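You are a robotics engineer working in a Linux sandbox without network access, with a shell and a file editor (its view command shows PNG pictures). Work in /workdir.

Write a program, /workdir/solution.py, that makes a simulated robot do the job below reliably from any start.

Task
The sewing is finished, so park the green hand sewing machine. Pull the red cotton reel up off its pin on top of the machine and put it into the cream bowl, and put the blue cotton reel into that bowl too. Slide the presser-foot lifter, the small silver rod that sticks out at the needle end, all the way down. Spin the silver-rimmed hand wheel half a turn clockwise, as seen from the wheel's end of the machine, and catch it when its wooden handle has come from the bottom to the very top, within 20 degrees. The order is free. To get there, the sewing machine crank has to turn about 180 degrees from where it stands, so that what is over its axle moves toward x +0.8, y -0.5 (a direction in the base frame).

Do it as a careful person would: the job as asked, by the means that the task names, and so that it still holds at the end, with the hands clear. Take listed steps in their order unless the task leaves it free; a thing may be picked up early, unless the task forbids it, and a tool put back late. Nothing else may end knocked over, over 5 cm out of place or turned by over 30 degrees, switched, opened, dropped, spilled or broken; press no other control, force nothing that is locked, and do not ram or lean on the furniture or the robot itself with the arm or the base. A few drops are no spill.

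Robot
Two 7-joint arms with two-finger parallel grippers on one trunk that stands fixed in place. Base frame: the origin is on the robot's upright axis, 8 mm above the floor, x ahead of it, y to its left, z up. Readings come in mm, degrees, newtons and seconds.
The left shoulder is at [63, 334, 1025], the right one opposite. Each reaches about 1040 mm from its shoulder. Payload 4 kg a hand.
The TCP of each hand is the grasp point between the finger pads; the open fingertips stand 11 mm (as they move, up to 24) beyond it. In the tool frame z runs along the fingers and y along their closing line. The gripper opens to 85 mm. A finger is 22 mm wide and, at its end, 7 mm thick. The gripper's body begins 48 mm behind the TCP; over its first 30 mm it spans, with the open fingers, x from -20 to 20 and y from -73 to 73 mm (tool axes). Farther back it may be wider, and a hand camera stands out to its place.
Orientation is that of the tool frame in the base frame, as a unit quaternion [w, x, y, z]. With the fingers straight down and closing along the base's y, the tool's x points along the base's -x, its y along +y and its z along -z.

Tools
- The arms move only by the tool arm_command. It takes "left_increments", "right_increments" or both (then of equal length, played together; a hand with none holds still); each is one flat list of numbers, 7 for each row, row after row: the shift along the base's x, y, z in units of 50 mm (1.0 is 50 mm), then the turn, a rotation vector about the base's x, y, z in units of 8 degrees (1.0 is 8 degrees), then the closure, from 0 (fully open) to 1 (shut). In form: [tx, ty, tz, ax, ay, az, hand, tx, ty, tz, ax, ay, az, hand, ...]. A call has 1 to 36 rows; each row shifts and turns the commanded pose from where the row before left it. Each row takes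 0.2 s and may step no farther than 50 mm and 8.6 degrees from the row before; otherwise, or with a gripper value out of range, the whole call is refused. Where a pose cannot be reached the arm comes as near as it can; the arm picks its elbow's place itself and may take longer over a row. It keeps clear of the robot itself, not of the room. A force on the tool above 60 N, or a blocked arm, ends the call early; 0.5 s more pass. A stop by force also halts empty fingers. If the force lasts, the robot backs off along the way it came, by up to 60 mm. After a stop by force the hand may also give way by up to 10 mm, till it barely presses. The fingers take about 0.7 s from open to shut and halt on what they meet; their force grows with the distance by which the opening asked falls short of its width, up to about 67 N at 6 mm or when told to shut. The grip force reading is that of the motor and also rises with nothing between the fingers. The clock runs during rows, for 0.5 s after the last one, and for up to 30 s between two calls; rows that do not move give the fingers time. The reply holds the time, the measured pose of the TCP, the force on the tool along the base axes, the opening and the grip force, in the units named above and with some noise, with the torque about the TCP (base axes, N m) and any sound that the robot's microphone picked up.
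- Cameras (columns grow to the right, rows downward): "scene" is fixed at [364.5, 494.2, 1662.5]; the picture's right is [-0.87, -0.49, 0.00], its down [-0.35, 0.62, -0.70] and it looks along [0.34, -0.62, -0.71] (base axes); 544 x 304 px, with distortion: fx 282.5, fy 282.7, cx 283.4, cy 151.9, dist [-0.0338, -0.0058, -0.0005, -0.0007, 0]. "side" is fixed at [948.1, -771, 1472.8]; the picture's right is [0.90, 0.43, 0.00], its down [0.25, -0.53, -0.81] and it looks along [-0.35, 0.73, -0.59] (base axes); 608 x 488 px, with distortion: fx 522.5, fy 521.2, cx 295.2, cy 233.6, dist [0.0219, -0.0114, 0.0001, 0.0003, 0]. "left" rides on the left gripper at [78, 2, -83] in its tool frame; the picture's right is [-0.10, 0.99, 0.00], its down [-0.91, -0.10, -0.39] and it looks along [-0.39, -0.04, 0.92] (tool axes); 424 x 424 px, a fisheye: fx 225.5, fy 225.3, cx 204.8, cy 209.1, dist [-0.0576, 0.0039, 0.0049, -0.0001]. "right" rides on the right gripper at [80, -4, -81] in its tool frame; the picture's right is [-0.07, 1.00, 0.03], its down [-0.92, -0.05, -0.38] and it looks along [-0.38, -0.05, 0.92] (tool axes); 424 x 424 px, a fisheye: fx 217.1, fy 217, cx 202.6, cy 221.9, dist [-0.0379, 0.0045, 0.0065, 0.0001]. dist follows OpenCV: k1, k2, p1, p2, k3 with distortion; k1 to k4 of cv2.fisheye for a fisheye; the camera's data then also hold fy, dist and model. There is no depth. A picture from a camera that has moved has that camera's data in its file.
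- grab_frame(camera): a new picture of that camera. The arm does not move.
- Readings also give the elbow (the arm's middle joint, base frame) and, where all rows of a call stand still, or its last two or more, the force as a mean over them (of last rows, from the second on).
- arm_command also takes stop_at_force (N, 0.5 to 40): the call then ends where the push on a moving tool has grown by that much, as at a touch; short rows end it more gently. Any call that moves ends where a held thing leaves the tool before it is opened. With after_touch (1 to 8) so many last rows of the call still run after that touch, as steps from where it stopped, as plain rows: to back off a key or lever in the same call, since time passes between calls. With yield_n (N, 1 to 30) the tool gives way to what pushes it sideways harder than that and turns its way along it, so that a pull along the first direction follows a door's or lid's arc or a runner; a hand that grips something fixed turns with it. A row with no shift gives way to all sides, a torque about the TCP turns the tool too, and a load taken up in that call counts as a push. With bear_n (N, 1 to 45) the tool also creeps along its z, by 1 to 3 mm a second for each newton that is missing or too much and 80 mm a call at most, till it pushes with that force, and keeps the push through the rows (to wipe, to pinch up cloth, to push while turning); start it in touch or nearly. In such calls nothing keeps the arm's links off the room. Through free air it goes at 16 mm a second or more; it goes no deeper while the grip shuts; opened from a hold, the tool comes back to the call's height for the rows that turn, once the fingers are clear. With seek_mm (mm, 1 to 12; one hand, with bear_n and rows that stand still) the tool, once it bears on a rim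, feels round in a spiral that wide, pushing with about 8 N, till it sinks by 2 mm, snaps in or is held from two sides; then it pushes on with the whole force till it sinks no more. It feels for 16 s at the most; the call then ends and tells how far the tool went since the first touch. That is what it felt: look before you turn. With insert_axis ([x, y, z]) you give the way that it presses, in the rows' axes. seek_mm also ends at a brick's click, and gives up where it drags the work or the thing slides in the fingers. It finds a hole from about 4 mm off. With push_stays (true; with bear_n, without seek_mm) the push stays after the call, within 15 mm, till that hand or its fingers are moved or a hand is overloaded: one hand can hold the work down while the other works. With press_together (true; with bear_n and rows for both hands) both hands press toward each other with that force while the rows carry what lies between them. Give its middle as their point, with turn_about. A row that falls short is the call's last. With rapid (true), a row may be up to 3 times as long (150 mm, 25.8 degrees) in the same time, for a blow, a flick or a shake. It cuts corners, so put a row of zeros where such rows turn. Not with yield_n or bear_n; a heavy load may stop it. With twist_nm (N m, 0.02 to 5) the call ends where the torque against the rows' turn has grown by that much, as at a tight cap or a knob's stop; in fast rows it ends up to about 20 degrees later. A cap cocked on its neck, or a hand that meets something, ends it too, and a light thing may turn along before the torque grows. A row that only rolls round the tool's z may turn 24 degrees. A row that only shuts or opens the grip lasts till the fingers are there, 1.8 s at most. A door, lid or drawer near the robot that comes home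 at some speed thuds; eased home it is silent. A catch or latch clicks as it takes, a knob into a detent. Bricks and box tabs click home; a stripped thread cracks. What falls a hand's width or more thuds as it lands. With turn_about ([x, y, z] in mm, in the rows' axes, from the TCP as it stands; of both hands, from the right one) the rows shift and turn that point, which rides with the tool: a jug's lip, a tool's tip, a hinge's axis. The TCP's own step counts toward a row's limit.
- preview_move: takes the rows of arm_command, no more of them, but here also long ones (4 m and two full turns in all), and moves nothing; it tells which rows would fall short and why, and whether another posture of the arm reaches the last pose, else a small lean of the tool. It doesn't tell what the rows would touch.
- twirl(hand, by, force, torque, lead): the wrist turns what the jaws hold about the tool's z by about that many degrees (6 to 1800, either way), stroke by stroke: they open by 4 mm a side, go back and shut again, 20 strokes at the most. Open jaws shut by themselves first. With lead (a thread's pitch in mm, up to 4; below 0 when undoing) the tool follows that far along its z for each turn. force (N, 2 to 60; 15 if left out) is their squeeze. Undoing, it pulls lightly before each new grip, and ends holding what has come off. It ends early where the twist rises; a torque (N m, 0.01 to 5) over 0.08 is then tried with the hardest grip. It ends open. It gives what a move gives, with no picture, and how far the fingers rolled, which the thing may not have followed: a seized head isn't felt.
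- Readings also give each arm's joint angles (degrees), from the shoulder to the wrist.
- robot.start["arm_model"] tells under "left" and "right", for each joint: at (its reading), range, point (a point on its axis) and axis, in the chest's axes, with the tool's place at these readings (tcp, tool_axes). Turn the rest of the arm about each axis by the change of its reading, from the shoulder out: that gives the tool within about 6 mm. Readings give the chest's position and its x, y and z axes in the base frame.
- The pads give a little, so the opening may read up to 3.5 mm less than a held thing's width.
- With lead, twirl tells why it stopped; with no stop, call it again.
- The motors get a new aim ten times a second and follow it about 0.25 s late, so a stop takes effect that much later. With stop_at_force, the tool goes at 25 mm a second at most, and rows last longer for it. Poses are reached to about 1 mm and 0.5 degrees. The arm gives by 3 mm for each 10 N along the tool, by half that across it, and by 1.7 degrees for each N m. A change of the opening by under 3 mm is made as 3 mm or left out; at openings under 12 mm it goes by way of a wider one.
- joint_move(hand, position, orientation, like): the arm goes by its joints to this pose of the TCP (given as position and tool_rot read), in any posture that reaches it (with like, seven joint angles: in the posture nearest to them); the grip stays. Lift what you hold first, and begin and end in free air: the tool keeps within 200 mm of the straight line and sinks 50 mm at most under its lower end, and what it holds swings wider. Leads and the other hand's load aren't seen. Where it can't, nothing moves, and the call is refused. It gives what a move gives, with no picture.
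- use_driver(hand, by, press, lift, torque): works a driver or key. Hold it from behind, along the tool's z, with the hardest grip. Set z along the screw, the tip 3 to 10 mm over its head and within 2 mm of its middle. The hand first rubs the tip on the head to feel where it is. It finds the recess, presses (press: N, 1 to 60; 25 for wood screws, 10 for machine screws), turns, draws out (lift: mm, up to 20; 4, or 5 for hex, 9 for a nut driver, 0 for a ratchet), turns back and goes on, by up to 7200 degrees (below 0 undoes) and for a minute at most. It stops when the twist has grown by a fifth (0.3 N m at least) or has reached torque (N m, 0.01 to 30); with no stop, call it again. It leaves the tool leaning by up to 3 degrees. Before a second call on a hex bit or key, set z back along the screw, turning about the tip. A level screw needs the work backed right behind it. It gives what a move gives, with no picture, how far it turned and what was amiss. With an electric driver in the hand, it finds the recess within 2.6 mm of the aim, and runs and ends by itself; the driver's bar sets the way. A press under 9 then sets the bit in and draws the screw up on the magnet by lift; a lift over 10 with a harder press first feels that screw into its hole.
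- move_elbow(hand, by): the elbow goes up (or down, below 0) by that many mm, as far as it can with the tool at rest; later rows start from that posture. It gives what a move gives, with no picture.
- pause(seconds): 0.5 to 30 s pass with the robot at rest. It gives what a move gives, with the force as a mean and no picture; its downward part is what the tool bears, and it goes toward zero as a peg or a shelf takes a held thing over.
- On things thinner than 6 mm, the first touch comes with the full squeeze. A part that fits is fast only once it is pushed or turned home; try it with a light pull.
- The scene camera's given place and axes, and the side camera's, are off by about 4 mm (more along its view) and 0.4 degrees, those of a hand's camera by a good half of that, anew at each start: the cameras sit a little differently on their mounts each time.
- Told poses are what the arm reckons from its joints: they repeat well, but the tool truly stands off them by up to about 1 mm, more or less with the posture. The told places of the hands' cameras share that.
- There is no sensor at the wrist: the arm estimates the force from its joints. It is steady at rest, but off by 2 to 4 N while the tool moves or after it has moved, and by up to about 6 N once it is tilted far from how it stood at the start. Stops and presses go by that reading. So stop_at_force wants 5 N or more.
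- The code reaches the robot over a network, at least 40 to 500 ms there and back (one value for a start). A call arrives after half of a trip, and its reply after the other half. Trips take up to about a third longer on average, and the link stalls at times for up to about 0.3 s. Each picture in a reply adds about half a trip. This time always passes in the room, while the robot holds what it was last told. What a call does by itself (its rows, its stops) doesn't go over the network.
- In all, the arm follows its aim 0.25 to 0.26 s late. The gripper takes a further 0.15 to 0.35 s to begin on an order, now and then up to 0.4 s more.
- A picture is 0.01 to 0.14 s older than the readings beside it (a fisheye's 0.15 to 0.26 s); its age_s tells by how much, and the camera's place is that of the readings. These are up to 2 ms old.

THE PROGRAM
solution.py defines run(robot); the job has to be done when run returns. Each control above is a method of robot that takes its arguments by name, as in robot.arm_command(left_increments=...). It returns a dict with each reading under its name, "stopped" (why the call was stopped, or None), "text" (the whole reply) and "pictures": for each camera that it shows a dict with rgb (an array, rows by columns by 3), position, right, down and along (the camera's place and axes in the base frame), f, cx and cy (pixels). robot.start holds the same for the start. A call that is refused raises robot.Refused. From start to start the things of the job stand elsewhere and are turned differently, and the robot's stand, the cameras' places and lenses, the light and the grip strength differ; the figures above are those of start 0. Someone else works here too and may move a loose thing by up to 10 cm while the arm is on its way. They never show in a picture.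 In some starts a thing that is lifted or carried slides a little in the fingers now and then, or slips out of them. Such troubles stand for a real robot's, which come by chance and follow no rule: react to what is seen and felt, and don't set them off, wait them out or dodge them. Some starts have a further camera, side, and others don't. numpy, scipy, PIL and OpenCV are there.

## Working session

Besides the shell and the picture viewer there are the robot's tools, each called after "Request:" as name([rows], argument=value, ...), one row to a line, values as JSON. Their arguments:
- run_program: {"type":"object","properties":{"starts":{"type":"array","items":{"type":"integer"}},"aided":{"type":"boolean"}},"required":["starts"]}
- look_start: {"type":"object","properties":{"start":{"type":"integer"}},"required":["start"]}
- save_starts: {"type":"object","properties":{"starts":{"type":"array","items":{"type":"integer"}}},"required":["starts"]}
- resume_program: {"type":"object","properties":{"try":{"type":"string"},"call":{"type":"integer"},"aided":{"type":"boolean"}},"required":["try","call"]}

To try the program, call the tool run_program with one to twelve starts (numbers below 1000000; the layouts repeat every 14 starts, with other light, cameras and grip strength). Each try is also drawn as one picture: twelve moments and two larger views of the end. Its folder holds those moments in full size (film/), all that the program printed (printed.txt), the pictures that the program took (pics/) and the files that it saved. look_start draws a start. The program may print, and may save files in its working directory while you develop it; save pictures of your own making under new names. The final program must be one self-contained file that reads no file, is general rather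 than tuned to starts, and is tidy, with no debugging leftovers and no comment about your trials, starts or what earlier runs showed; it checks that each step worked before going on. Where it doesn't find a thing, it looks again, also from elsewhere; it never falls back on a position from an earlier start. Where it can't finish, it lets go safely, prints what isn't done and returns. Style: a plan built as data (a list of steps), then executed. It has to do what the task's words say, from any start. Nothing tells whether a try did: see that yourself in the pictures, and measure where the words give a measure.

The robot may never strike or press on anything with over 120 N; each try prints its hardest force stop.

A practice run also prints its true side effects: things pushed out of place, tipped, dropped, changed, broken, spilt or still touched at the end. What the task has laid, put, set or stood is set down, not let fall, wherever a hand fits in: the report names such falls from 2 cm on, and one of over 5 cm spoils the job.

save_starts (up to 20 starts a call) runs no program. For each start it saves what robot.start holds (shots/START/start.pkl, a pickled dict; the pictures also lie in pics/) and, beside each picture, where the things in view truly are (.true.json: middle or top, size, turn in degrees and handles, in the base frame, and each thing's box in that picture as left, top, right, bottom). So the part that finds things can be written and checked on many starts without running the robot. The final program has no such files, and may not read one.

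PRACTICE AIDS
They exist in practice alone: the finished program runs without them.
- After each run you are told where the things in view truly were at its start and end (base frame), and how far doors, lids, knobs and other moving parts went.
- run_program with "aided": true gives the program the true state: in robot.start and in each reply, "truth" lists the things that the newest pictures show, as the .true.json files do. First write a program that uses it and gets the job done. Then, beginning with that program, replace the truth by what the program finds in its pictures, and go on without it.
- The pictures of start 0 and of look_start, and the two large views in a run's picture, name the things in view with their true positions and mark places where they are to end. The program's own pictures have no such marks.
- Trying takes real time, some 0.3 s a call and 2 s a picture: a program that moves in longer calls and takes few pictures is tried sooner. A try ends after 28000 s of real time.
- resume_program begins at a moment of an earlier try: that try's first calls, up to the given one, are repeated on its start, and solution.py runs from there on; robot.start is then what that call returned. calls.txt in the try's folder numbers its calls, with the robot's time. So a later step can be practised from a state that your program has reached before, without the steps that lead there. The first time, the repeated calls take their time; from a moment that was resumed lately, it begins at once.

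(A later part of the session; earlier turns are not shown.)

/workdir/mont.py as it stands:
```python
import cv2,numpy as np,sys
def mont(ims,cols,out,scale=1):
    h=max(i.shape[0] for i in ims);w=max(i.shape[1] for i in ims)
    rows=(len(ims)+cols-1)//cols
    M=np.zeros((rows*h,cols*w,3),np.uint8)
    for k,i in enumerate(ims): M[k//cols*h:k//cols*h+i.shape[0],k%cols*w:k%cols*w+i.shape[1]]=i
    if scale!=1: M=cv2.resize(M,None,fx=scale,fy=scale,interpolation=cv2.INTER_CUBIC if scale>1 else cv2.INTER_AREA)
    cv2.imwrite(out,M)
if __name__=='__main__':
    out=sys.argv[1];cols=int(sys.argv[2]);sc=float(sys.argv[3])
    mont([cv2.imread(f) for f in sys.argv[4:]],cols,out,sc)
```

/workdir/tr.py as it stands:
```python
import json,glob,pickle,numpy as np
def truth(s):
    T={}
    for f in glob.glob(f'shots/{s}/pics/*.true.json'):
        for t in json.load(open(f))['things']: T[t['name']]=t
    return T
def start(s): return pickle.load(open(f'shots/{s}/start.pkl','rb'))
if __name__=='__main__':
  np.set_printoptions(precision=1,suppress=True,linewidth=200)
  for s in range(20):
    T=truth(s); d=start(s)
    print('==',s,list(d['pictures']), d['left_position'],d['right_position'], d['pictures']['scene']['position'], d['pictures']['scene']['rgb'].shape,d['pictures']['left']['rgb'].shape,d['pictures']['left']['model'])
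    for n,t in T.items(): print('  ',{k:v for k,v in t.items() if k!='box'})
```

View /workdir/v/h.png

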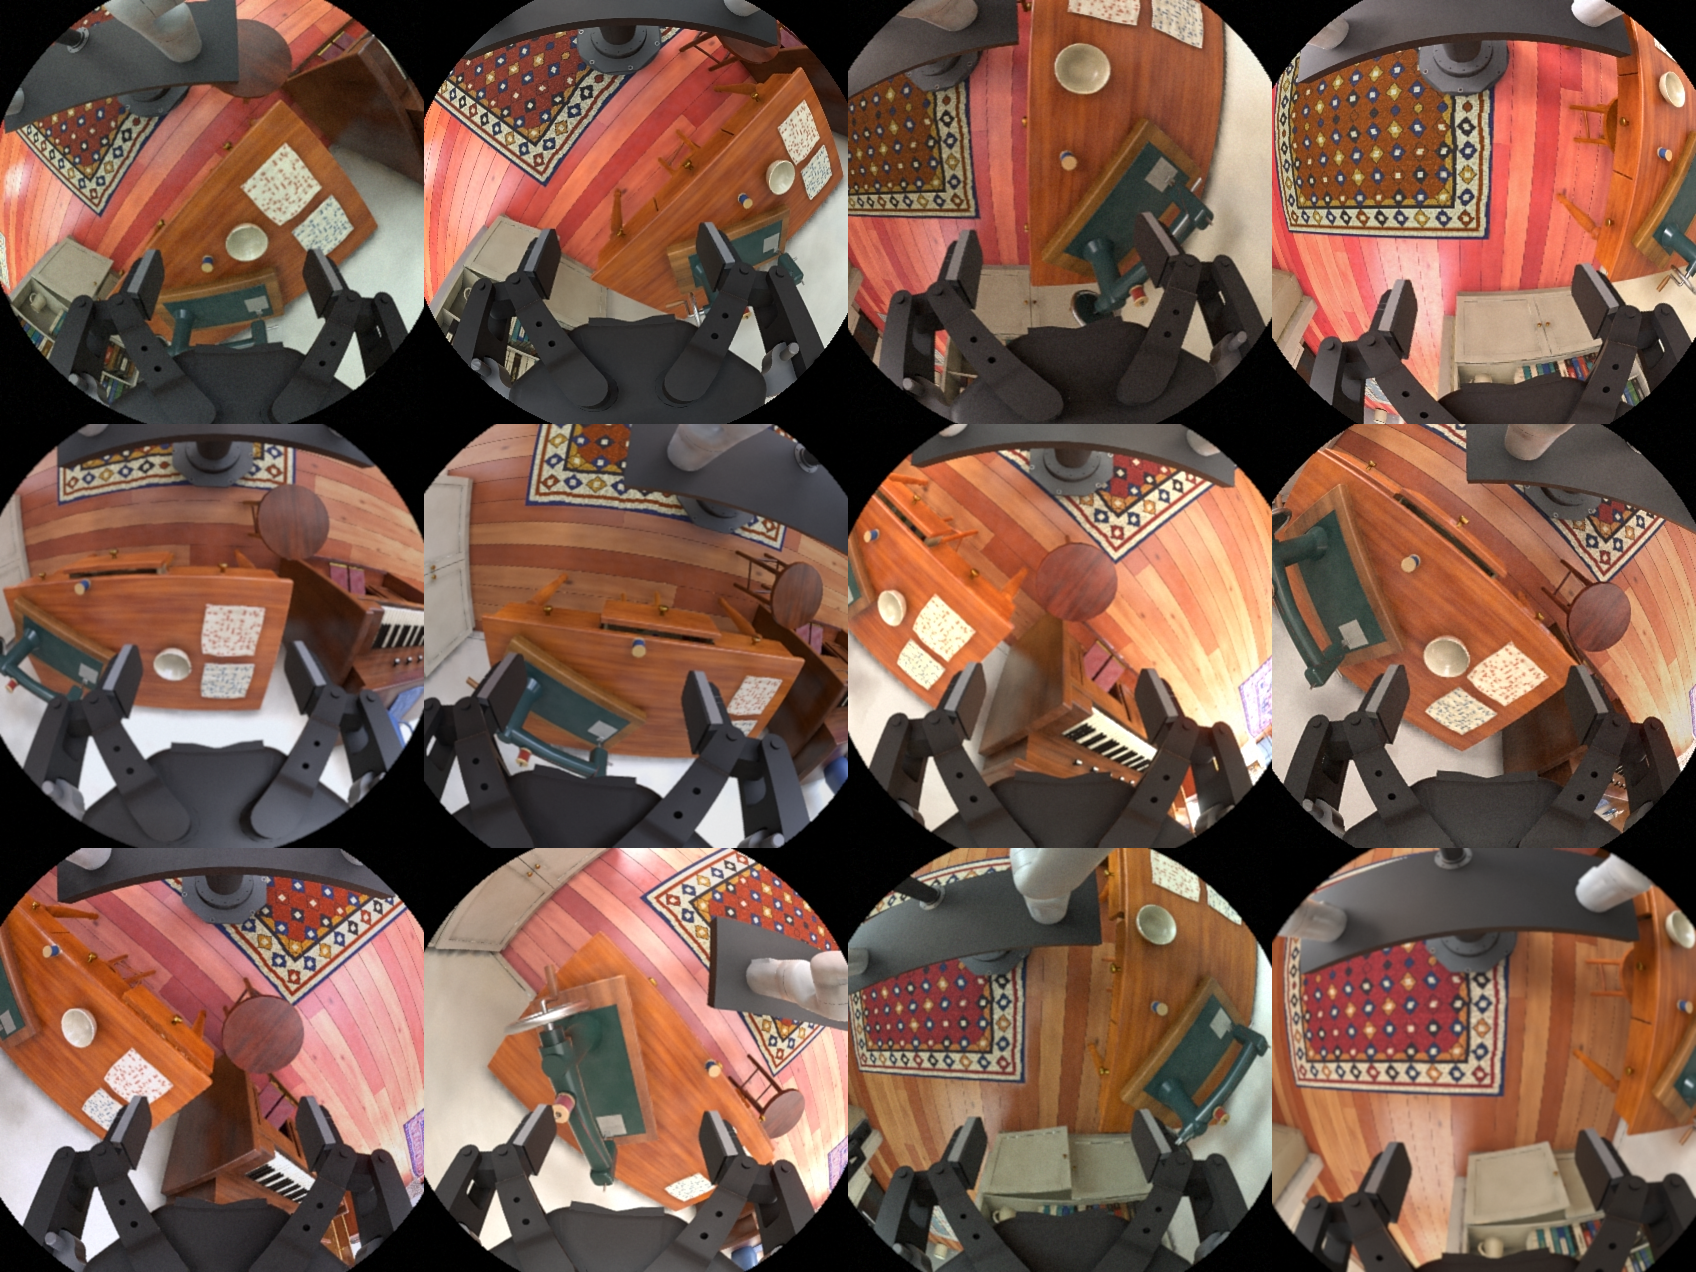

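```bash
cd /workdir; cat > exp_base.py <<'E'
import numpy as np, cv2, pickle, time
from scipy.spatial.transform import Rotation as Rot
np.set_printoptions(precision=1,suppress=True,linewidth=200)
def unit(v): v=np.asarray(v,float); return v/np.linalg.norm(v)
def q2R(q): return Rot.from_quat([q[1],q[2],q[3],q[0]]).as_matrix()
def R2q(R): q=Rot.from_matrix(R).as_quat(); return [float(q[3]),float(q[0]),float(q[1]),float(q[2])]
def tool(z,x):
    z=unit(z); x=np.asarray(x,float); x=unit(x-z*(x@z)); return np.array([x,np.cross(z,x),z]).T
class Bot:
    def __init__(s,robot):
        s.r=robot; s.last=robot.start; s.grip={'left':0.,'right':0.}; s.T={}
        s.note(robot.start)
        T=s.T
        r=np.array(T['reel of red machine thread']['centre']);h=np.array(T['sewing machine crank']['handles'][0]);l=np.array(T['presser foot lifter']['handles'][0])
        a=l-h;yaw=np.arctan2(a[1],a[0])+np.arctan2(14,443)
        s.R=Rot.from_euler('z',yaw).as_matrix(); s.o=r.copy(); s.o[2]=r[2]-254
    def W(s,p): return s.o+s.R@np.array(p,float)
    def M(s,p): return (np.array(p)-s.o)@s.R
    def note(s,rep):
        if 'left_position' in rep: s.last=rep
        tr=rep.get('truth')
        if tr:
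            for t in (tr['things'] if isinstance(tr,dict) else tr): s.T[t['name']]=t
        return rep
    def pose(s,h): return np.array(s.last[h+'_position']),q2R(s.last[h+'_tool_rot'])
    def rows(s,h,wps,step=40,ang=7):
        p,R=s.pose(h);rows=[]
        for p1,R1 in wps:
            if R1 is None:R1=R
            rv=np.degrees(Rot.from_matrix(R1@R.T).as_rotvec());d=p1-p
            n=int(max(1,np.ceil(np.linalg.norm(d)/step),np.ceil(np.linalg.norm(rv)/ang)))
            rows+=[list(d/n/50)+list(rv/n/8)+[s.grip[h]]]*n;p,R=p1,R1
        return rows
    def path(s,h,wps,step=40,ang=7,**kw):
        rows=s.rows(h,wps,step,ang)
        for i in range(0,len(rows),36):
            rep=s.note(s.r.arm_command(**{h+'_increments':[float(v) for r in rows[i:i+36] for v in r]},**kw))
            if rep['stopped']: print('STOP',rep['stopped']);break
        print('t',rep['t'],h,'at',s.M(rep[h+'_position']),'err %.1f'%np.linalg.norm(s.pose(h)[0]-wps[-1][0]),'F',np.array(rep[h+'_force'])@s.R,'w',rep[h+'_width'],'q',rep[h+'_joint angles'])
        return rep
    def go(s,h,p,R=None,**kw): return s.path(h,[(np.array(p,float),R)],**kw)
    def setgrip(s,h,g):
        s.grip[h]=g; rep=s.note(s.r.arm_command(**{h+'_increments':[0,0,0,0,0,0,g]}))
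        print('grip',g,rep[h+'_width'],rep[h+'_grasp_force'],np.array(rep[h+'_force'])@s.R);return rep
    def pic(s,c):
        rep=s.note(s.r.grab_frame(camera=c)); print('  pic',c,'t',rep.get('t'),'crank',s.T['sewing machine crank']['now'],'lifter',s.T['presser foot lifter']['now']); return rep
E
cat exp_base.py > solution.py; cat >> solution.py <<'E'
def run(robot):
    b=Bot(robot);h='right'
    print([k for k in dir(robot) if not k.startswith('_')])
    R=b.R@tool([0,-0.866,-0.5],[-1,0,0])
    rows=b.rows(h,[(b.W([-197,-0+120,330]),R)])
    pv=robot.preview_move(right_increments=[float(v) for r in rows for v in r]);print(pv)
    pv=robot.preview_move(right_increments=[4,0,0,0,0,0,0,8,0,0,0,0,0,0]);print(pv)
    rep=b.go(h,b.W([-197,140,330]),R);print(rep['text'],list(rep),list(rep['pictures']))
    rep=b.pic(h);print(rep['text'],list(rep))
    b.go(h,b.W([-197,70,185]),R);b.pic(h)
    b.setgrip(h,0.45)
    b.go(h,b.W([-197,0,145]),R,step=15);b.pic(h);b.pic('side')
    b.setgrip(h,1-17/85);b.pic(h)
    def P(a): a=np.radians(a);return b.W([-197,60*np.sin(a),205-60*np.cos(a)])
    for a0 in (0,20,40):
        b.path(h,[(P(a),R) for a in range(a0+5,a0+21,5)]);b.pic('side');b.pic(h)
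    b.setgrip(h,0.2)
    for i in range(3):
        b.pic('side');robot.pause(seconds=1)
E
```

```text
(no output)
```

Request:
run_program(starts=[0], aided=true)

```text
start 0: the program ran to its end; ended at 27 s after 28 calls; force stops 0; side effects: sewing foot was not taken as far as it goes; picture: runs/004_start0/film.png
truly, at the start (base frame, mm): reel of red machine thread middle [772.0, -255.0, 1005.0], turned -30.0 degrees; sugar basin middle [658.0, 193.0, 777.0], turned -152.0 degrees; cotton reel middle [640.0, -54.0, 772.0], turned -18.0 degrees; presser foot lifter middle [906.0, -71.0, 873.0], slid to 0.2 (shut 0.0, open 27.0); sewing machine crank middle [696.0, -374.0, 950.0], turned to 0.0 degrees (shut 0.0, open 360.0)
truly, at the end (base frame, mm): reel of red machine thread middle [772.0, -255.0, 1005.0], turned -30.0 degrees; sugar basin middle [658.0, 193.0, 777.0], turned -152.0 degrees; cotton reel middle [640.0, -54.0, 772.0], turned -18.0 degrees; presser foot lifter middle [906.0, -71.0, 873.0], slid to 0.3 (shut 0.0, open 27.0); sewing machine crank middle [693.0, -372.0, 952.0], turned to 41.2 degrees (shut 0.0, open 360.0); hand sewing machine middle [805.0, -205.0, 892.0], turned -123.0 degrees; sewing table scrap drawer middle [690.0, -325.0, 647.0], slid to 52.6 (shut 0.0, open 352.0); needle bar middle [878.0, -76.0, 842.0], slid to 21.5 (shut 0.0, open 30.0)
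truly, parts that move: presser foot lifter slides from 0 (shut) to 27 (open) mm: 0.2 at the start, 0.2 to 0.3 on the way, 0.3 at the end; sewing machine crank turns from 0 (shut) to 360 (open) degrees: 0 at the start, 0 to 41.2 on the way, 41.2 at the end; sewing table scrap drawer slides from 0 (shut) to 352 (open) mm: 52.6 at the start, 52.6 to 52.6 on the way, 52.6 at the end; needle bar slides from 0 (shut) to 30 (open) mm: 2 at the start, 2 to 21.5 on the way, 21.5 at the end
 -0.3, 123.2, 83.4, 48.2, 150.2]
t: 3.5
left_position: [371.5, 61.0, 1179.1]
left_tool_rot: [0.0, 0.0, 1.0, 0.0]
left_force: [-0.1, 0.0, -0.6]
left_torque: [0.01, 0.14, -0.07]
left_width: 85.1
left_grasp_force: 0.0
left_joint angles: [38.3, 14.2, -3.3, 65.7, 0.8, 100.2, 138.6]
left_elbow: [144.0, 271.0, 1433.0]
right_position: [548.1, -345.1, 1081.0]
right_tool_rot: [0.239, -0.415, 0.76, -0.438]
right_force: [-0.2, 1.8, -1.5]
right_torque: [-0.22, -0.1, -0.05]
right_width: 85.1
right_grasp_force: 0.0
right_joint angles: [25.9, 7.6, -0.3, 123.2, 83.4, 48.2, 150.2]
right_elbow: [113.0, -311.0, 1442.1]
right joints allow a turn about the tool's z of: [320.0, -20.0]
chest position: [0.1, -0.0, 1024.7]
chest axes: [[1.0, 0.0, 0.0], [0.0, 1.0, 0.0], [0.0, 0.0, 1.0]] ['stopped', 'text', 't', 'left_position', 'left_tool_rot', 'left_force', 'left_torque', 'left_width', 'left_grasp_force', 'left_joint angles', 'left_elbow', 'right_position', 'right_tool_rot', 'right_force', 'right_torque', 'right_width', 'right_grasp_force', 'right_joint angles', 'right_elbow', "right joints allow a turn about the tool's z of", 'chest position', 'chest axes', 'truth', 'pictures'] []
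  pic right t None crank 0.0 lifter 0.2
taken ['stopped', 'text', 'taken', 'truth', 'pictures']
t 5.6 right at [-197.2   69.8  185. ] err 0.3 F [ 1.   2.3 -1.5] w 85.1 q [19.7, 31.4, 5.2, 127.3, 119.3, 45.2, 109.7]
  pic right t None crank 0.0 lifter 0.2
grip 0.45 47.1 0.0 [ 1.1  2.3 -1.6]
t 9.3 right at [-196.9    0.   144.9] err 0.1 F [ 0.6  1.7 -1.2] w 47.1 q [12.1, 40.4, 5.8, 119.0, 129.1, 42.7, 105.3]
  pic right t None crank 0.0 lifter 0.2
  pic side t None crank 0.0 lifter 0.2
grip 0.8 17.2 1.3 [ 1.1  0.6 -0.5]
  pic right t None crank 0.0 lifter 0.2
t 13.2 right at [-197.8   18.9  148.9] err 1.8 F [ 1.7 -6.7 -1.1] w 17.7 q [14.2, 39.1, 5.7, 121.5, 127.0, 44.2, 105.5]
  pic side t None crank 18.1 lifter 0.2
  pic right t None crank 18.1 lifter 0.2
t 15.3 right at [-197.3   38.3  158.8] err 0.4 F [ 0.5 -5.  -2.5] w 17.7 q [16.0, 36.9, 5.4, 124.1, 125.3, 45.2, 105.9]
  pic side t None crank 30.7 lifter 0.3
  pic right t None crank 30.7 lifter 0.3
t 17.6 right at [-196.6   55.6  170.5] err 5.8 F [  0.1   0.9 -10.5] w 17.7 q [17.8, 34.2, 5.2, 125.9, 122.5, 45.0, 107.5]
  pic side t None crank 41.2 lifter 0.3
  pic right t None crank 41.2 lifter 0.3
grip 0.2 68.3 0.0 [ 1.5 -1.1 -3.7]
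  pic side t None crank 41.2 lifter 0.3
  pic side t None crank 41.2 lifter 0.3
  pic side t None crank 41.2 lifter 0.3
```

```bash
cd /workdir; head -c 2500 runs/004_start0/printed.txt; ls runs/004_start0 runs/004_start0/pics runs/004_start0/film; cat runs/004_start0/calls.txt | cut -c1-150 | head -12
```

```text
['Refused', 'start']
{'stopped': None, 'text': 'every row is in reach', 'every row is in reach': '', 'truth': [{'name': 'reel of red machine thread', 'centre': [772.0, -255.0, 1005.0], 'size': [32.0, 32.0, 36.0], 'yaw': -30.0, 'tilt': 0, 'foot_top_z': [987.0, 1023.0]}, {'name': 'sugar basin', 'centre': [658.0, 193.0, 777.0], 'size': [110.0, 105.0, 51.0], 'yaw': -152.0, 'tilt': 0, 'foot_top_z': [751.0, 802.0]}, {'name': 'cotton reel', 'centre': [640.0, -54.0, 772.0], 'size': [32.0, 30.0, 42.0], 'yaw': -18.0, 'tilt': 0, 'foot_top_z': [751.0, 793.0]}, {'name': 'presser foot lifter', 'centre': [906.0, -71.0, 873.0], 'handles': [[919.0, -53.0, 901.0]], 'moves': 'slides', 'axis': [0.0, 0.0, -1.0], 'now': 0.2, 'shut_open': [0.0, 27.0]}, {'name': 'sewing machine crank', 'centre': [696.0, -374.0, 950.0], 'handles': [[668.0, -418.0, 896.0]], 'moves': 'turns', 'axis': [0.54, 0.84, 0.0], 'pivot': [706.0, -358.0, 956.0], 'now': 0.0, 'shut_open': [0.0, 360.0]}], 'pictures': {}}
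{'stopped': None, 'text': 'right hand would fall short: row 2 (row 2: joint 6 at its end (1 is at the shoulder); short by 331.0 mm and 0.0 degrees; no clear posture reaches the last pose from here)', 'right hand would fall short': 'row 2 (row 2: joint 6 at its end (1 is at the shoulder); short by 331.0 mm and 0.0 degrees; no clear posture reaches the last pose from here)', 'truth': [{'name': 'reel of red machine thread', 'centre': [772.0, -255.0, 1005.0], 'size': [32.0, 32.0, 36.0], 'yaw': -30.0, 'tilt': 0, 'foot_top_z': [987.0, 1023.0]}, {'name': 'sugar basin', 'centre': [658.0, 193.0, 777.0], 'size': [110.0, 105.0, 51.0], 'yaw': -152.0, 'tilt': 0, 'foot_top_z': [751.0, 802.0]}, {'name': 'cotton reel', 'centre': [640.0, -54.0, 772.0], 'size': [32.0, 30.0, 42.0], 'yaw': -18.0, 'tilt': 0, 'foot_top_z': [751.0, 793.0]}, {'name': 'presser foot lifter', 'centre': [906.0, -71.0, 873.0], 'handles': [[919.0, -53.0, 901.0]], 'moves': 'slides', 'axis': [0.0, 0.0, -1.0], 'now': 0.2, 'shut_open': [0.0, 27.0]}, {'name': 'sewing machine crank', 'centre': [696.0, -374.0, 950.0], 'handles': [[668.0, -418.0, 896.0]], 'moves': 'turns', 'axis': [0.54, 0.84, 0.0], 'pivot': [706.0, -358.0, 956.0], 'now': 0.0, 'shut_open': [0.0, 360.0]}], 'pictures': {}}
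t 3.5 right at [-196.8  139.7  330. ] err 0.3 F [ 1.4  1.1 -1.5] w 85.1 q [25.9, 7.6, -0.3, 123.2, 83.4, 48.2, 150.2]
t: 3.5
left_position: [371.5, 61.0, 1179.1]
left_tool_rot: [0.0, 0.0, 1.0, 0.0]
left_force: [-0.1, 0.0, -0.6]
left_torque: [0.01, 0.14, -0.07]
left_wruns/004_start0:
calls.txt
film
film.png
pics
printed.txt
solution.py

runs/004_start0/film:
00_0s.png
01_0s.png
02_6s.png
03_6s.png
04_11s.png
05_11s.png
06_18s.png
07_18s.png
08_23s.png
09_23s.png
10_27s.png
11_27s.png

runs/004_start0/pics:
000_left.json
000_left.png
000_right.json
000_right.png
000_scene.json
000_scene.png
000_side.json
000_side.png
004_right.json
004_right.png
007_right.json
007_right.png
010_right.json
010_right.png
011_side.json
011_side.png
014_right.json
014_right.png
016_side.json
016_side.png
017_right.json
017_right.png
019_side.json
019_side.png
020_right.json
020_right.png
023_side.json
023_side.png
024_right.json
024_right.png
026_side.json
026_side.png
029_side.json
029_side.png
031_side.json
031_side.png
1 0.1 s preview_move
2 0.3 s preview_move
3 3.5 s arm_command
4 3.7 s grab_frame
5 5.6 s arm_command
6 5.8 s grab_frame
7 7.4 s arm_command
8 9.3 s arm_command
9 9.5 s grab_frame
10 9.8 s grab_frame
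11 11.4 s arm_command
12 11.6 s grab_frame
```

View /workdir/runs/004_start0/film.png

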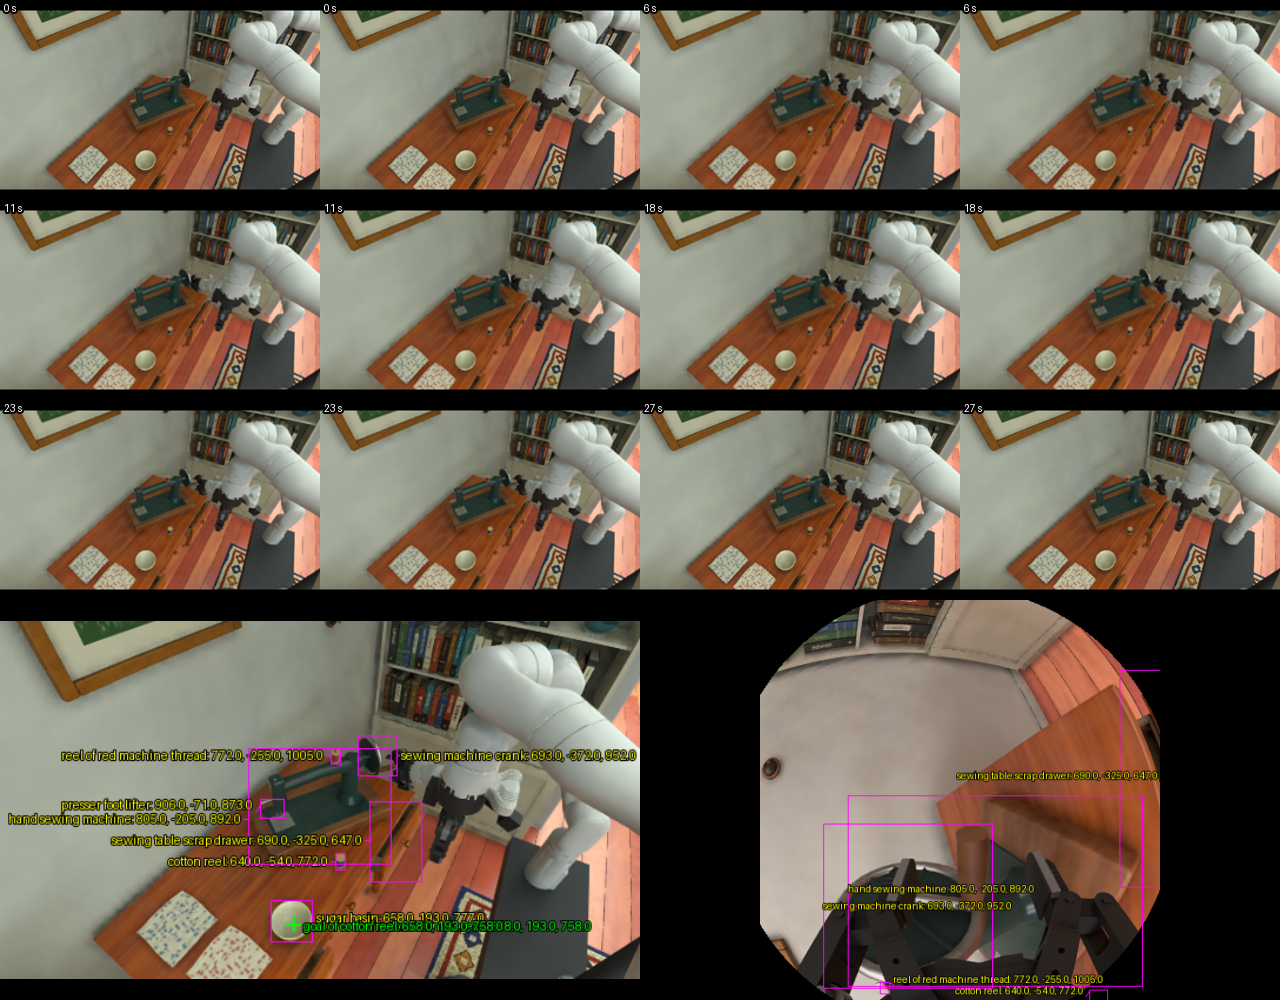

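```bash
cd /workdir; P=runs/004_start0/pics; python3 mont.py v/a.png 3 1.3 $P/004_right.png $P/007_right.png $P/010_right.png $P/014_right.png $P/020_right.png $P/024_right.png
```

```text
(no output)
```

View /workdir/v/a.png

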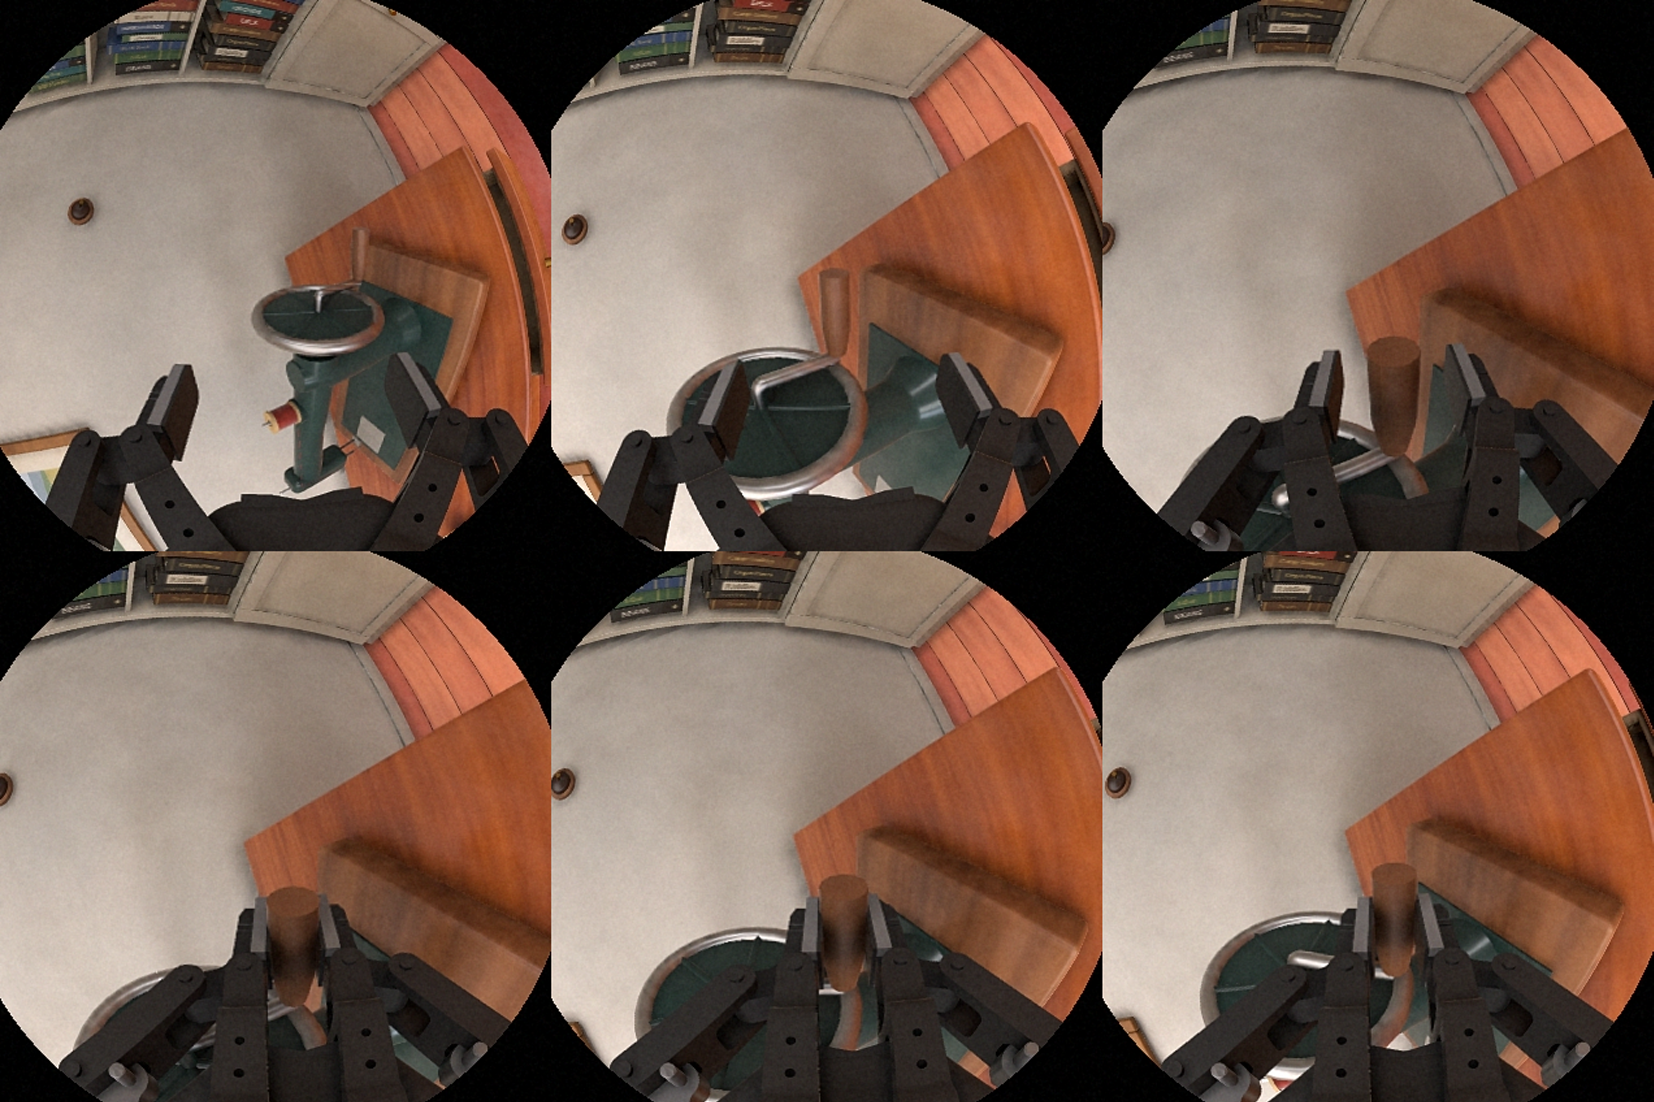

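```bash
cd /workdir; cat > cam.py <<'E'
import numpy as np, cv2, os
from tr import *
from scipy.spatial.transform import Rotation as Rot
def project(c,P):
    A=np.array([c['right'],c['down'],c['along']]);q=(P-np.array(c['position']))@A.T
    x,y,z=q[...,0],q[...,1],q[...,2];k=c['dist']
    if c['model']=='fisheye':
        r=np.hypot(x,y)+1e-9;t=np.arctan2(r,z);t2=t*t;d=t*(1+t2*(k[0]+t2*(k[1]+t2*(k[2]+t2*k[3]))))/r;u,v=x*d,y*d
    else:
        x,y=x/z,y/z;r2=x*x+y*y;d=1+r2*(k[0]+r2*(k[1]+r2*k[4]))
        u=x*d+2*k[2]*x*y+k[3]*(r2+2*x*x);v=y*d+k[2]*(r2+2*y*y)+2*k[3]*x*y
    return np.stack([c['cx']+c['f']*u,c['cy']+c['fy']*v],-1)
def mframe(s):
    T=truth(s%14)
    r=np.array(T['reel of red machine thread']['centre']);h=np.array(T['sewing machine crank']['handles'][0]);l=np.array(T['presser foot lifter']['handles'][0]);p=np.array(T['sewing machine crank']['pivot'])
    a=l-h;yaw=np.arctan2(a[1],a[0])+np.arctan2(14.4,443)
    R=Rot.from_euler('z',yaw).as_matrix()
    o=np.mean([r-R@[0,0,254],h-R@[-193,0,144.8],l-R@[250,-14.4,149.8],p-R@[-122,0,204.8]],0)
    return o,R,yaw
S=sorted(int(s) for s in os.listdir('shots'))
E
cat > ortho.py <<'E'
from cam import *
from mont import mont
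D=[(mframe(s),start(s)['pictures']) for s in S]
def plane(G,cams,sel=lambda m:True):
    acc=[]
    for (o,R,_),P in D:
        for c in cams:
            m=(P[c]['position']-o)@R
            if not sel(m):continue
            uv=project(P[c],G@R.T+o).astype(np.float32)
            acc.append(cv2.remap(P[c]['rgb'],uv[...,0],uv[...,1],cv2.INTER_LINEAR))
    print(len(acc))
    return np.median(acc,0).astype(np.uint8)[...,::-1].copy()
def grid(im,a,b):
    im=np.clip(im*1.4,0,255).astype(np.uint8)
    for i,v in enumerate(a):
        if v%50==0: im[::4,i]=(255,255,0);cv2.putText(im,str(int(v)),(i+2,12),0,.4,(255,255,255))
    for i,v in enumerate(b):
        if v%50==0: im[i,::4]=(255,255,0);cv2.putText(im,str(int(v)),(2,i-2),0,.4,(255,255,255))
    return im
xs=np.arange(-250,350,.5);ys=np.arange(150,-150,-.5);zs=np.arange(320,0,-.5)
X,Y=np.meshgrid(xs,ys);ims=[]
for z in (40,52):
    ims.append(grid(plane(np.stack([X,Y,X*0+z],-1),['side']),xs,ys))
mont(ims,1,'v/a.png')
xs=np.arange(-600,1200,2.);ys=np.arange(900,-700,-2.);X,Y=np.meshgrid(xs,ys)
cv2.imwrite('v/b.png',grid(plane(np.stack([X,Y,X*0],-1),['scene']),xs,ys))
E
python3 ortho.py
```

```text
60
60
60
```

View /workdir/v/a.png

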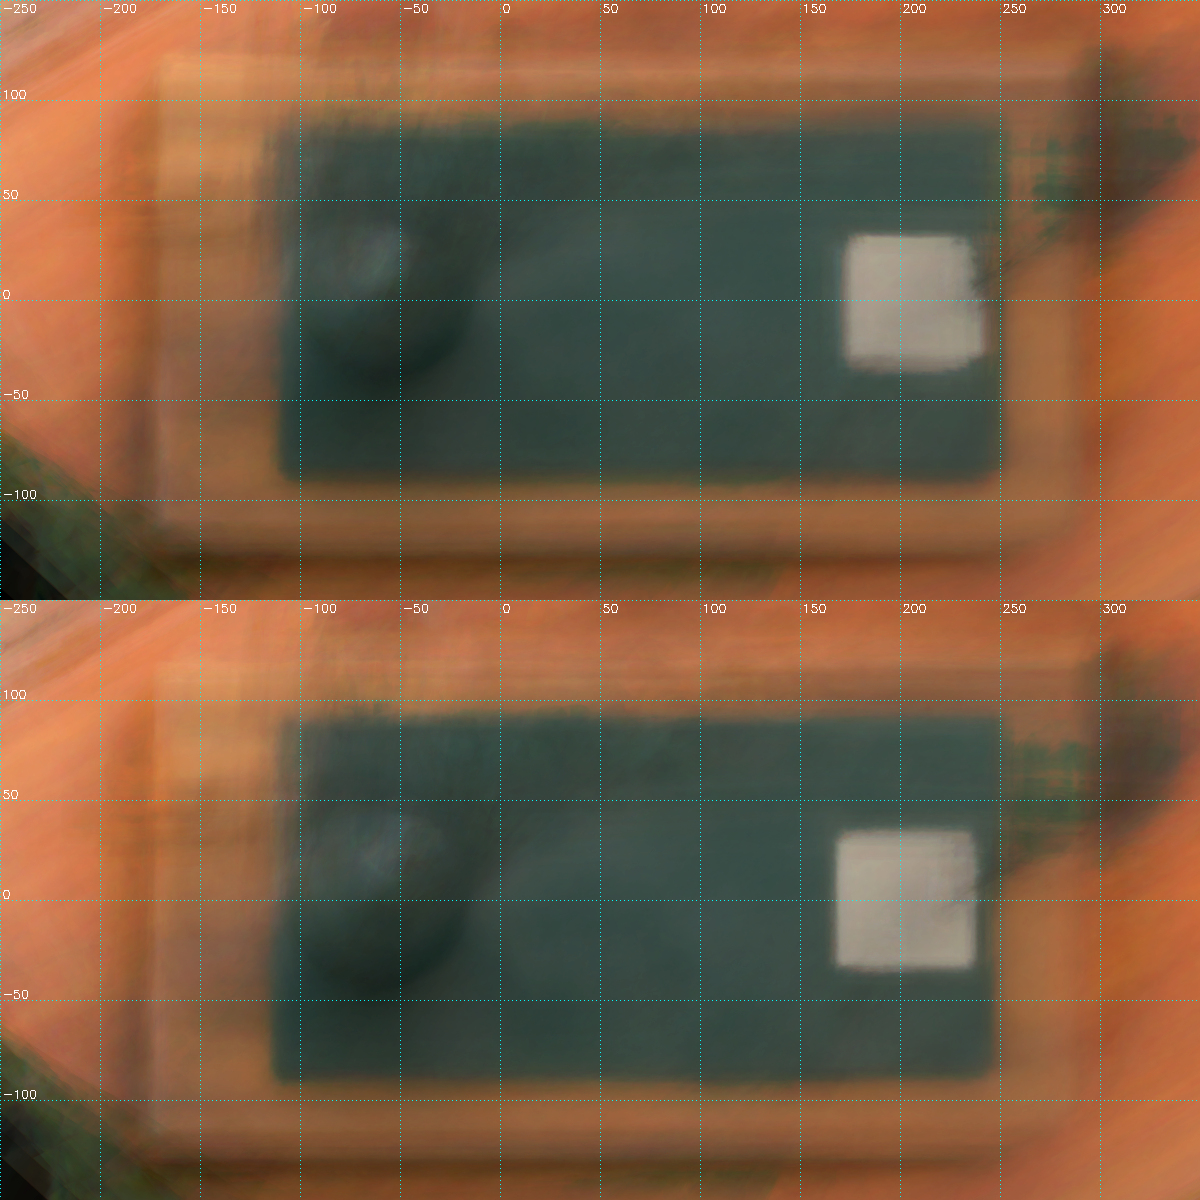

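View /workdir/v/b.png

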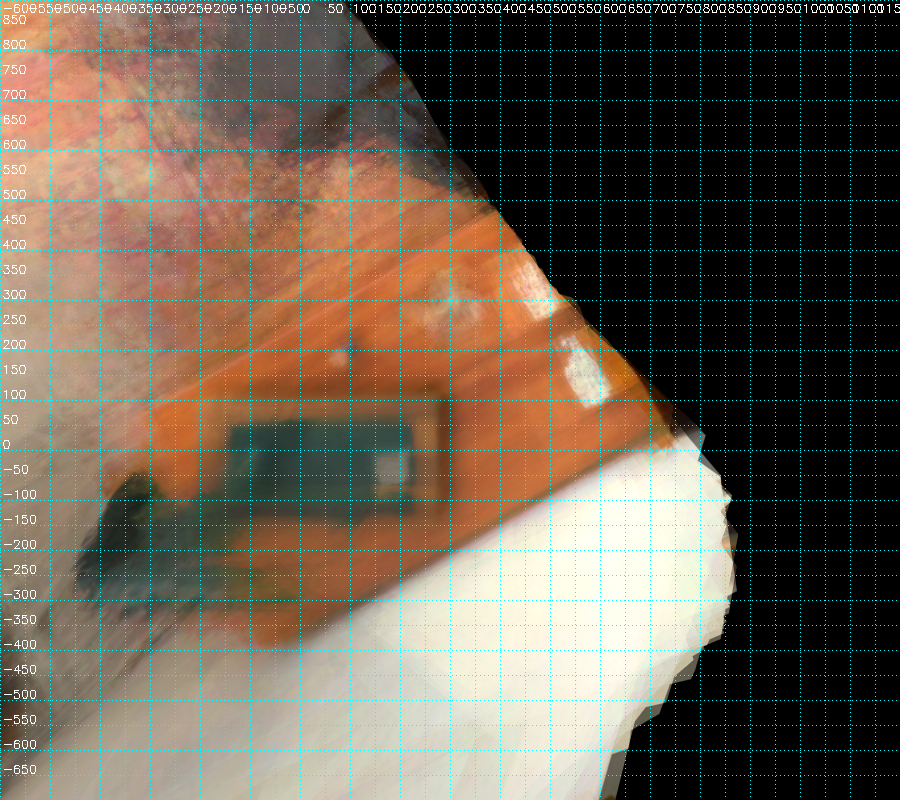

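```bash
cd /workdir; cat exp_base.py > solution.py; cat >> solution.py <<'E'
def run(robot):
    b=Bot(robot);h='left'
    def jm(p,R):
        try:
            rep=b.note(robot.joint_move(hand=h,position=[float(v) for v in p],orientation=R2q(R)))
            print('jm',rep['t'],rep['stopped'],b.M(rep[h+'_position']),rep[h+'_joint angles']);return True
        except robot.Refused as e: print('refused',e)
    def view(c,t,up=(0,0,1)):
        R=b.R@tool(np.array(t)-c,up)
        if jm(b.W(c)-R@[79,0,-82],R): b.pic(h)
    view([40,200,600],[40,0,120])
    view([40,20,580],[40,0,120],(0,-1,0))
    view([250,220,520],[60,0,130])
    view([-150,220,520],[20,0,130])
    # crank
    def hand(phi): phi=np.radians(phi);return b.R@tool([0,-np.cos(phi),-np.sin(phi)],[-1,0,0])
    def P(a): a=np.radians(a);return b.W([-200,60*np.sin(a),205-60*np.cos(a)])
    jm(b.W([-200,40,380]),hand(20));b.pic(h)
    b.path(h,[(b.W([-200,70,300]),hand(20)),(P(0)-70*hand(20)[:,2],None)]);b.pic(h)
    b.setgrip(h,0.5)
    b.go(h,P(0),hand(20),step=15)
    for a0 in (0,45,90,135):
        b.setgrip(h,1-14/85)
        b.path(h,[(P(a0+d),hand(20+d)) for d in range(5,46,5)])
        b.setgrip(h,0.55)
        b.go(h,P(a0+45),hand(20));b.pic(h)
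    b.setgrip(h,0)
    b.go(h,P(180)-70*hand(20)[:,2]);b.pic(h)
    b.go(h,b.W([-200,40,380]))
    # lifter
    def hand(phi): phi=np.radians(phi);return b.R@tool([0,-np.cos(phi),-np.sin(phi)],[1,0,0])
    R=hand(20);L=b.W([252,-14,150])
    jm(b.W([252,60,380]),R);b.pic(h)
    b.go(h,L-80*R[:,2]);b.pic(h)
    b.setgrip(h,0.6)
    b.go(h,L,step=15);b.pic(h)
    b.setgrip(h,1)
    for d in (5,10,15,20,25,28,31):
        b.go(h,L-[0,0,d],R,step=3)
    b.go(h,L-[0,0,27],R,step=3)
    b.setgrip(h,0.6);b.pic(h)
    b.go(h,L-[0,0,27]-80*R[:,2]);b.setgrip(h,0);b.pic(h)
    R2=b.R@tool([-.45,-.9,-.1],[0,0,1])
    b.go(h,b.W([260,140,200]),b.R@tool([-.3,-.9,-.1],[1,0,0]));b.pic(h)
    b.go(h,b.W([252,100,380]))
E
```

```text
(no output)
```

Request:
run_program(starts=[12], aided=true)

```text
start 12: the program ran to its end; ended at 112 s after 62 calls; force stops 0; side effects: none; picture: runs/005_start12/film.png
truly, at the start (base frame, mm): reel of red machine thread middle [608.0, 436.0, 1018.0], turned 89.0 degrees; sugar basin middle [232.0, 611.0, 789.0], turned 26.0 degrees; cotton reel middle [392.0, 490.0, 785.0], turned 24.0 degrees; presser foot lifter middle [567.0, 660.0, 885.0], slid to 0.2 (shut 0.0, open 27.0); sewing machine crank middle [641.0, 299.0, 962.0], turned to 0.0 degrees (shut 0.0, open 360.0); needle bar middle [552.0, 636.0, 874.0], slid to 2.0 (shut 0.0, open 30.0)
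truly, at the end (base frame, mm): reel of red machine thread middle [608.0, 436.0, 1018.0], turned 89.0 degrees; sugar basin middle [232.0, 611.0, 789.0], turned 26.0 degrees; cotton reel middle [392.0, 490.0, 785.0], turned 24.0 degrees; presser foot lifter middle [567.0, 660.0, 858.0], slid to 27.0 (shut 0.0, open 27.0); sewing machine crank middle [641.0, 299.0, 975.0], turned to 176.4 degrees (shut 0.0, open 360.0); needle bar middle [552.0, 636.0, 848.0], slid to 27.9 (shut 0.0, open 30.0); hand sewing machine middle [594.0, 494.0, 905.0], turned -76.0 degrees
truly, parts that move: presser foot lifter slides from 0 (shut) to 27 (open) mm: 0.2 at the start, 0.1 to 27 on the way, 27 at the end; sewing machine crank turns from 0 (shut) to 360 (open) degrees: 0 at the start, 0 to 176.4 on the way, 176.4 at the end; needle bar slides from 0 (shut) to 30 (open) mm: 2 at the start, 2 to 27.9 on the way, 27.9 at the end; sewing table scrap drawer slides from 0 (shut) to 352 (open) mm: 0 at the start, 0 to 0 on the way, 0 at the end; sewing table button drawer slides from 0 (shut) to 352 (open) mm: 0 at the start, 0 to 0 on the way, 0 at the end; sewing table thread drawer slides from 0 (shut) to 352 (open) mm: 32.8 at the start, 32.8 to 32.8 on the way, 32.8 at the end
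8.4 0.2 [-1.2 -0.5  1. ]
t 76.0 left at [-201.6   -1.3  270.7] err 6.1 F [-5.2 -0.6  0.1] w 38.4 q [76.5, 50.9, 81.2, 124.1, 17.5, -23.4, 22.5]
  pic left t None crank 176.4 lifter 0.5
grip 0 85.2 0.1 [-5.1 -0.8  0.2]
t 79.0 left at [-199.8   66.2  289.1] err 0.5 F [-5.4 -1.2  0.3] w 85.2 q [90.4, 48.0, 89.6, 131.3, 16.5, -19.1, 24.7]
  pic left t None crank 176.4 lifter 0.5
t 80.8 left at [-199.7   40.2  380.2] err 0.4 F [-4.4  0.   1.2] w 85.2 q [94.7, 34.7, 95.0, 119.9, 23.8, -4.2, 29.6]
jm 85.1 None [252.4  59.5 380.2] [54.1, -38.7, 84.7, 121.2, -25.9, -1.9, -22.9]
  pic left t None crank 176.4 lifter 0.5
t 87.3 left at [252.   62.  176.5] err 1.2 F [-5.  -0.7  0.4] w 85.2 q [69.8, -71.4, 105.0, 135.0, -3.6, -32.7, -12.8]
  pic left t None crank 176.4 lifter 0.5
grip 0.6 34.3 0.1 [-5.  -1.9  0.3]
t 91.2 left at [252.3 -15.1 149.9] err 1.2 F [-4.9 -1.1  0.1] w 34.3 q [81.5, -75.2, 108.3, 124.7, -4.1, -34.2, -12.0]
  pic left t None crank 176.4 lifter 0.5
grip 1 9.5 81.7 [-5.   0.4  0.6]
t 94.6 left at [252.2 -14.2 148.5] err 3.5 F [-5.  -0.2  2.9] w 9.5 q [81.4, -75.5, 108.4, 124.8, -3.9, -34.4, -11.9]
t 95.9 left at [252.1 -14.4 139.5] err 0.6 F [-4.   0.1  3.4] w 9.5 q [81.4, -77.5, 108.9, 124.9, -2.3, -35.2, -11.5]
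t 97.0 left at [252.1 -14.4 135. ] err 0.4 F [-2.7 -1.5  4.4] w 9.5 q [81.5, -78.2, 109.2, 124.8, -1.9, -35.4, -11.3]
t 98.2 left at [251.9 -14.4 129.8] err 0.5 F [-3.8 -2.1  3.4] w 9.5 q [81.7, -78.5, 109.6, 124.7, -1.8, -35.5, -11.1]
t 99.3 left at [252.1 -14.6 125.2] err 0.6 F [-3.2 -4.2  3.3] w 9.5 q [81.8, -79.1, 110.0, 124.7, -1.4, -35.8, -10.9]
t 100.4 left at [252.2 -14.4 122.6] err 0.8 F [-3.3 -3.7  3.6] w 9.5 q [81.9, -79.5, 110.2, 124.6, -1.1, -36.0, -10.7]
t 101.5 left at [252.2 -14.4 122.4] err 3.4 F [-2.2 -6.7  8.8] w 9.5 q [81.7, -80.3, 110.1, 124.7, -0.4, -36.4, -10.6]
t 102.4 left at [252.2 -14.4 122.4] err 0.8 F [-2.2 -7.   7.3] w 9.5 q [81.7, -80.2, 110.1, 124.8, -0.4, -36.5, -10.6]
grip 0.6 34.0 0.0 [-3.6 -0.1  0.4]
  pic left t None crank 176.4 lifter 27.0
t 105.8 left at [250.5  64.5 145.4] err 6.1 F [-5.5 -0.9  1.4] w 34.0 q [70.7, -76.6, 108.2, 135.7, -0.4, -35.9, -10.8]
grip 0 85.2 0.2 [-4.9 -1.2  0.3]
  pic left t None crank 176.4 lifter 27.0
t 109.3 left at [259.9 140.2 199.7] err 0.4 F [-6.4 -0.  -0.4] w 85.2 q [48.8, -91.2, 97.8, 126.1, 10.8, 9.6, -5.9]
  pic left t None crank 176.4 lifter 27.0
t 112.0 left at [252.2 100.6 380.5] err 0.8 F [-7.1  0.4  0.4] w 85.2 q [52.8, -68.8, 80.3, 118.7, -3.8, 12.6, -20.5]
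```

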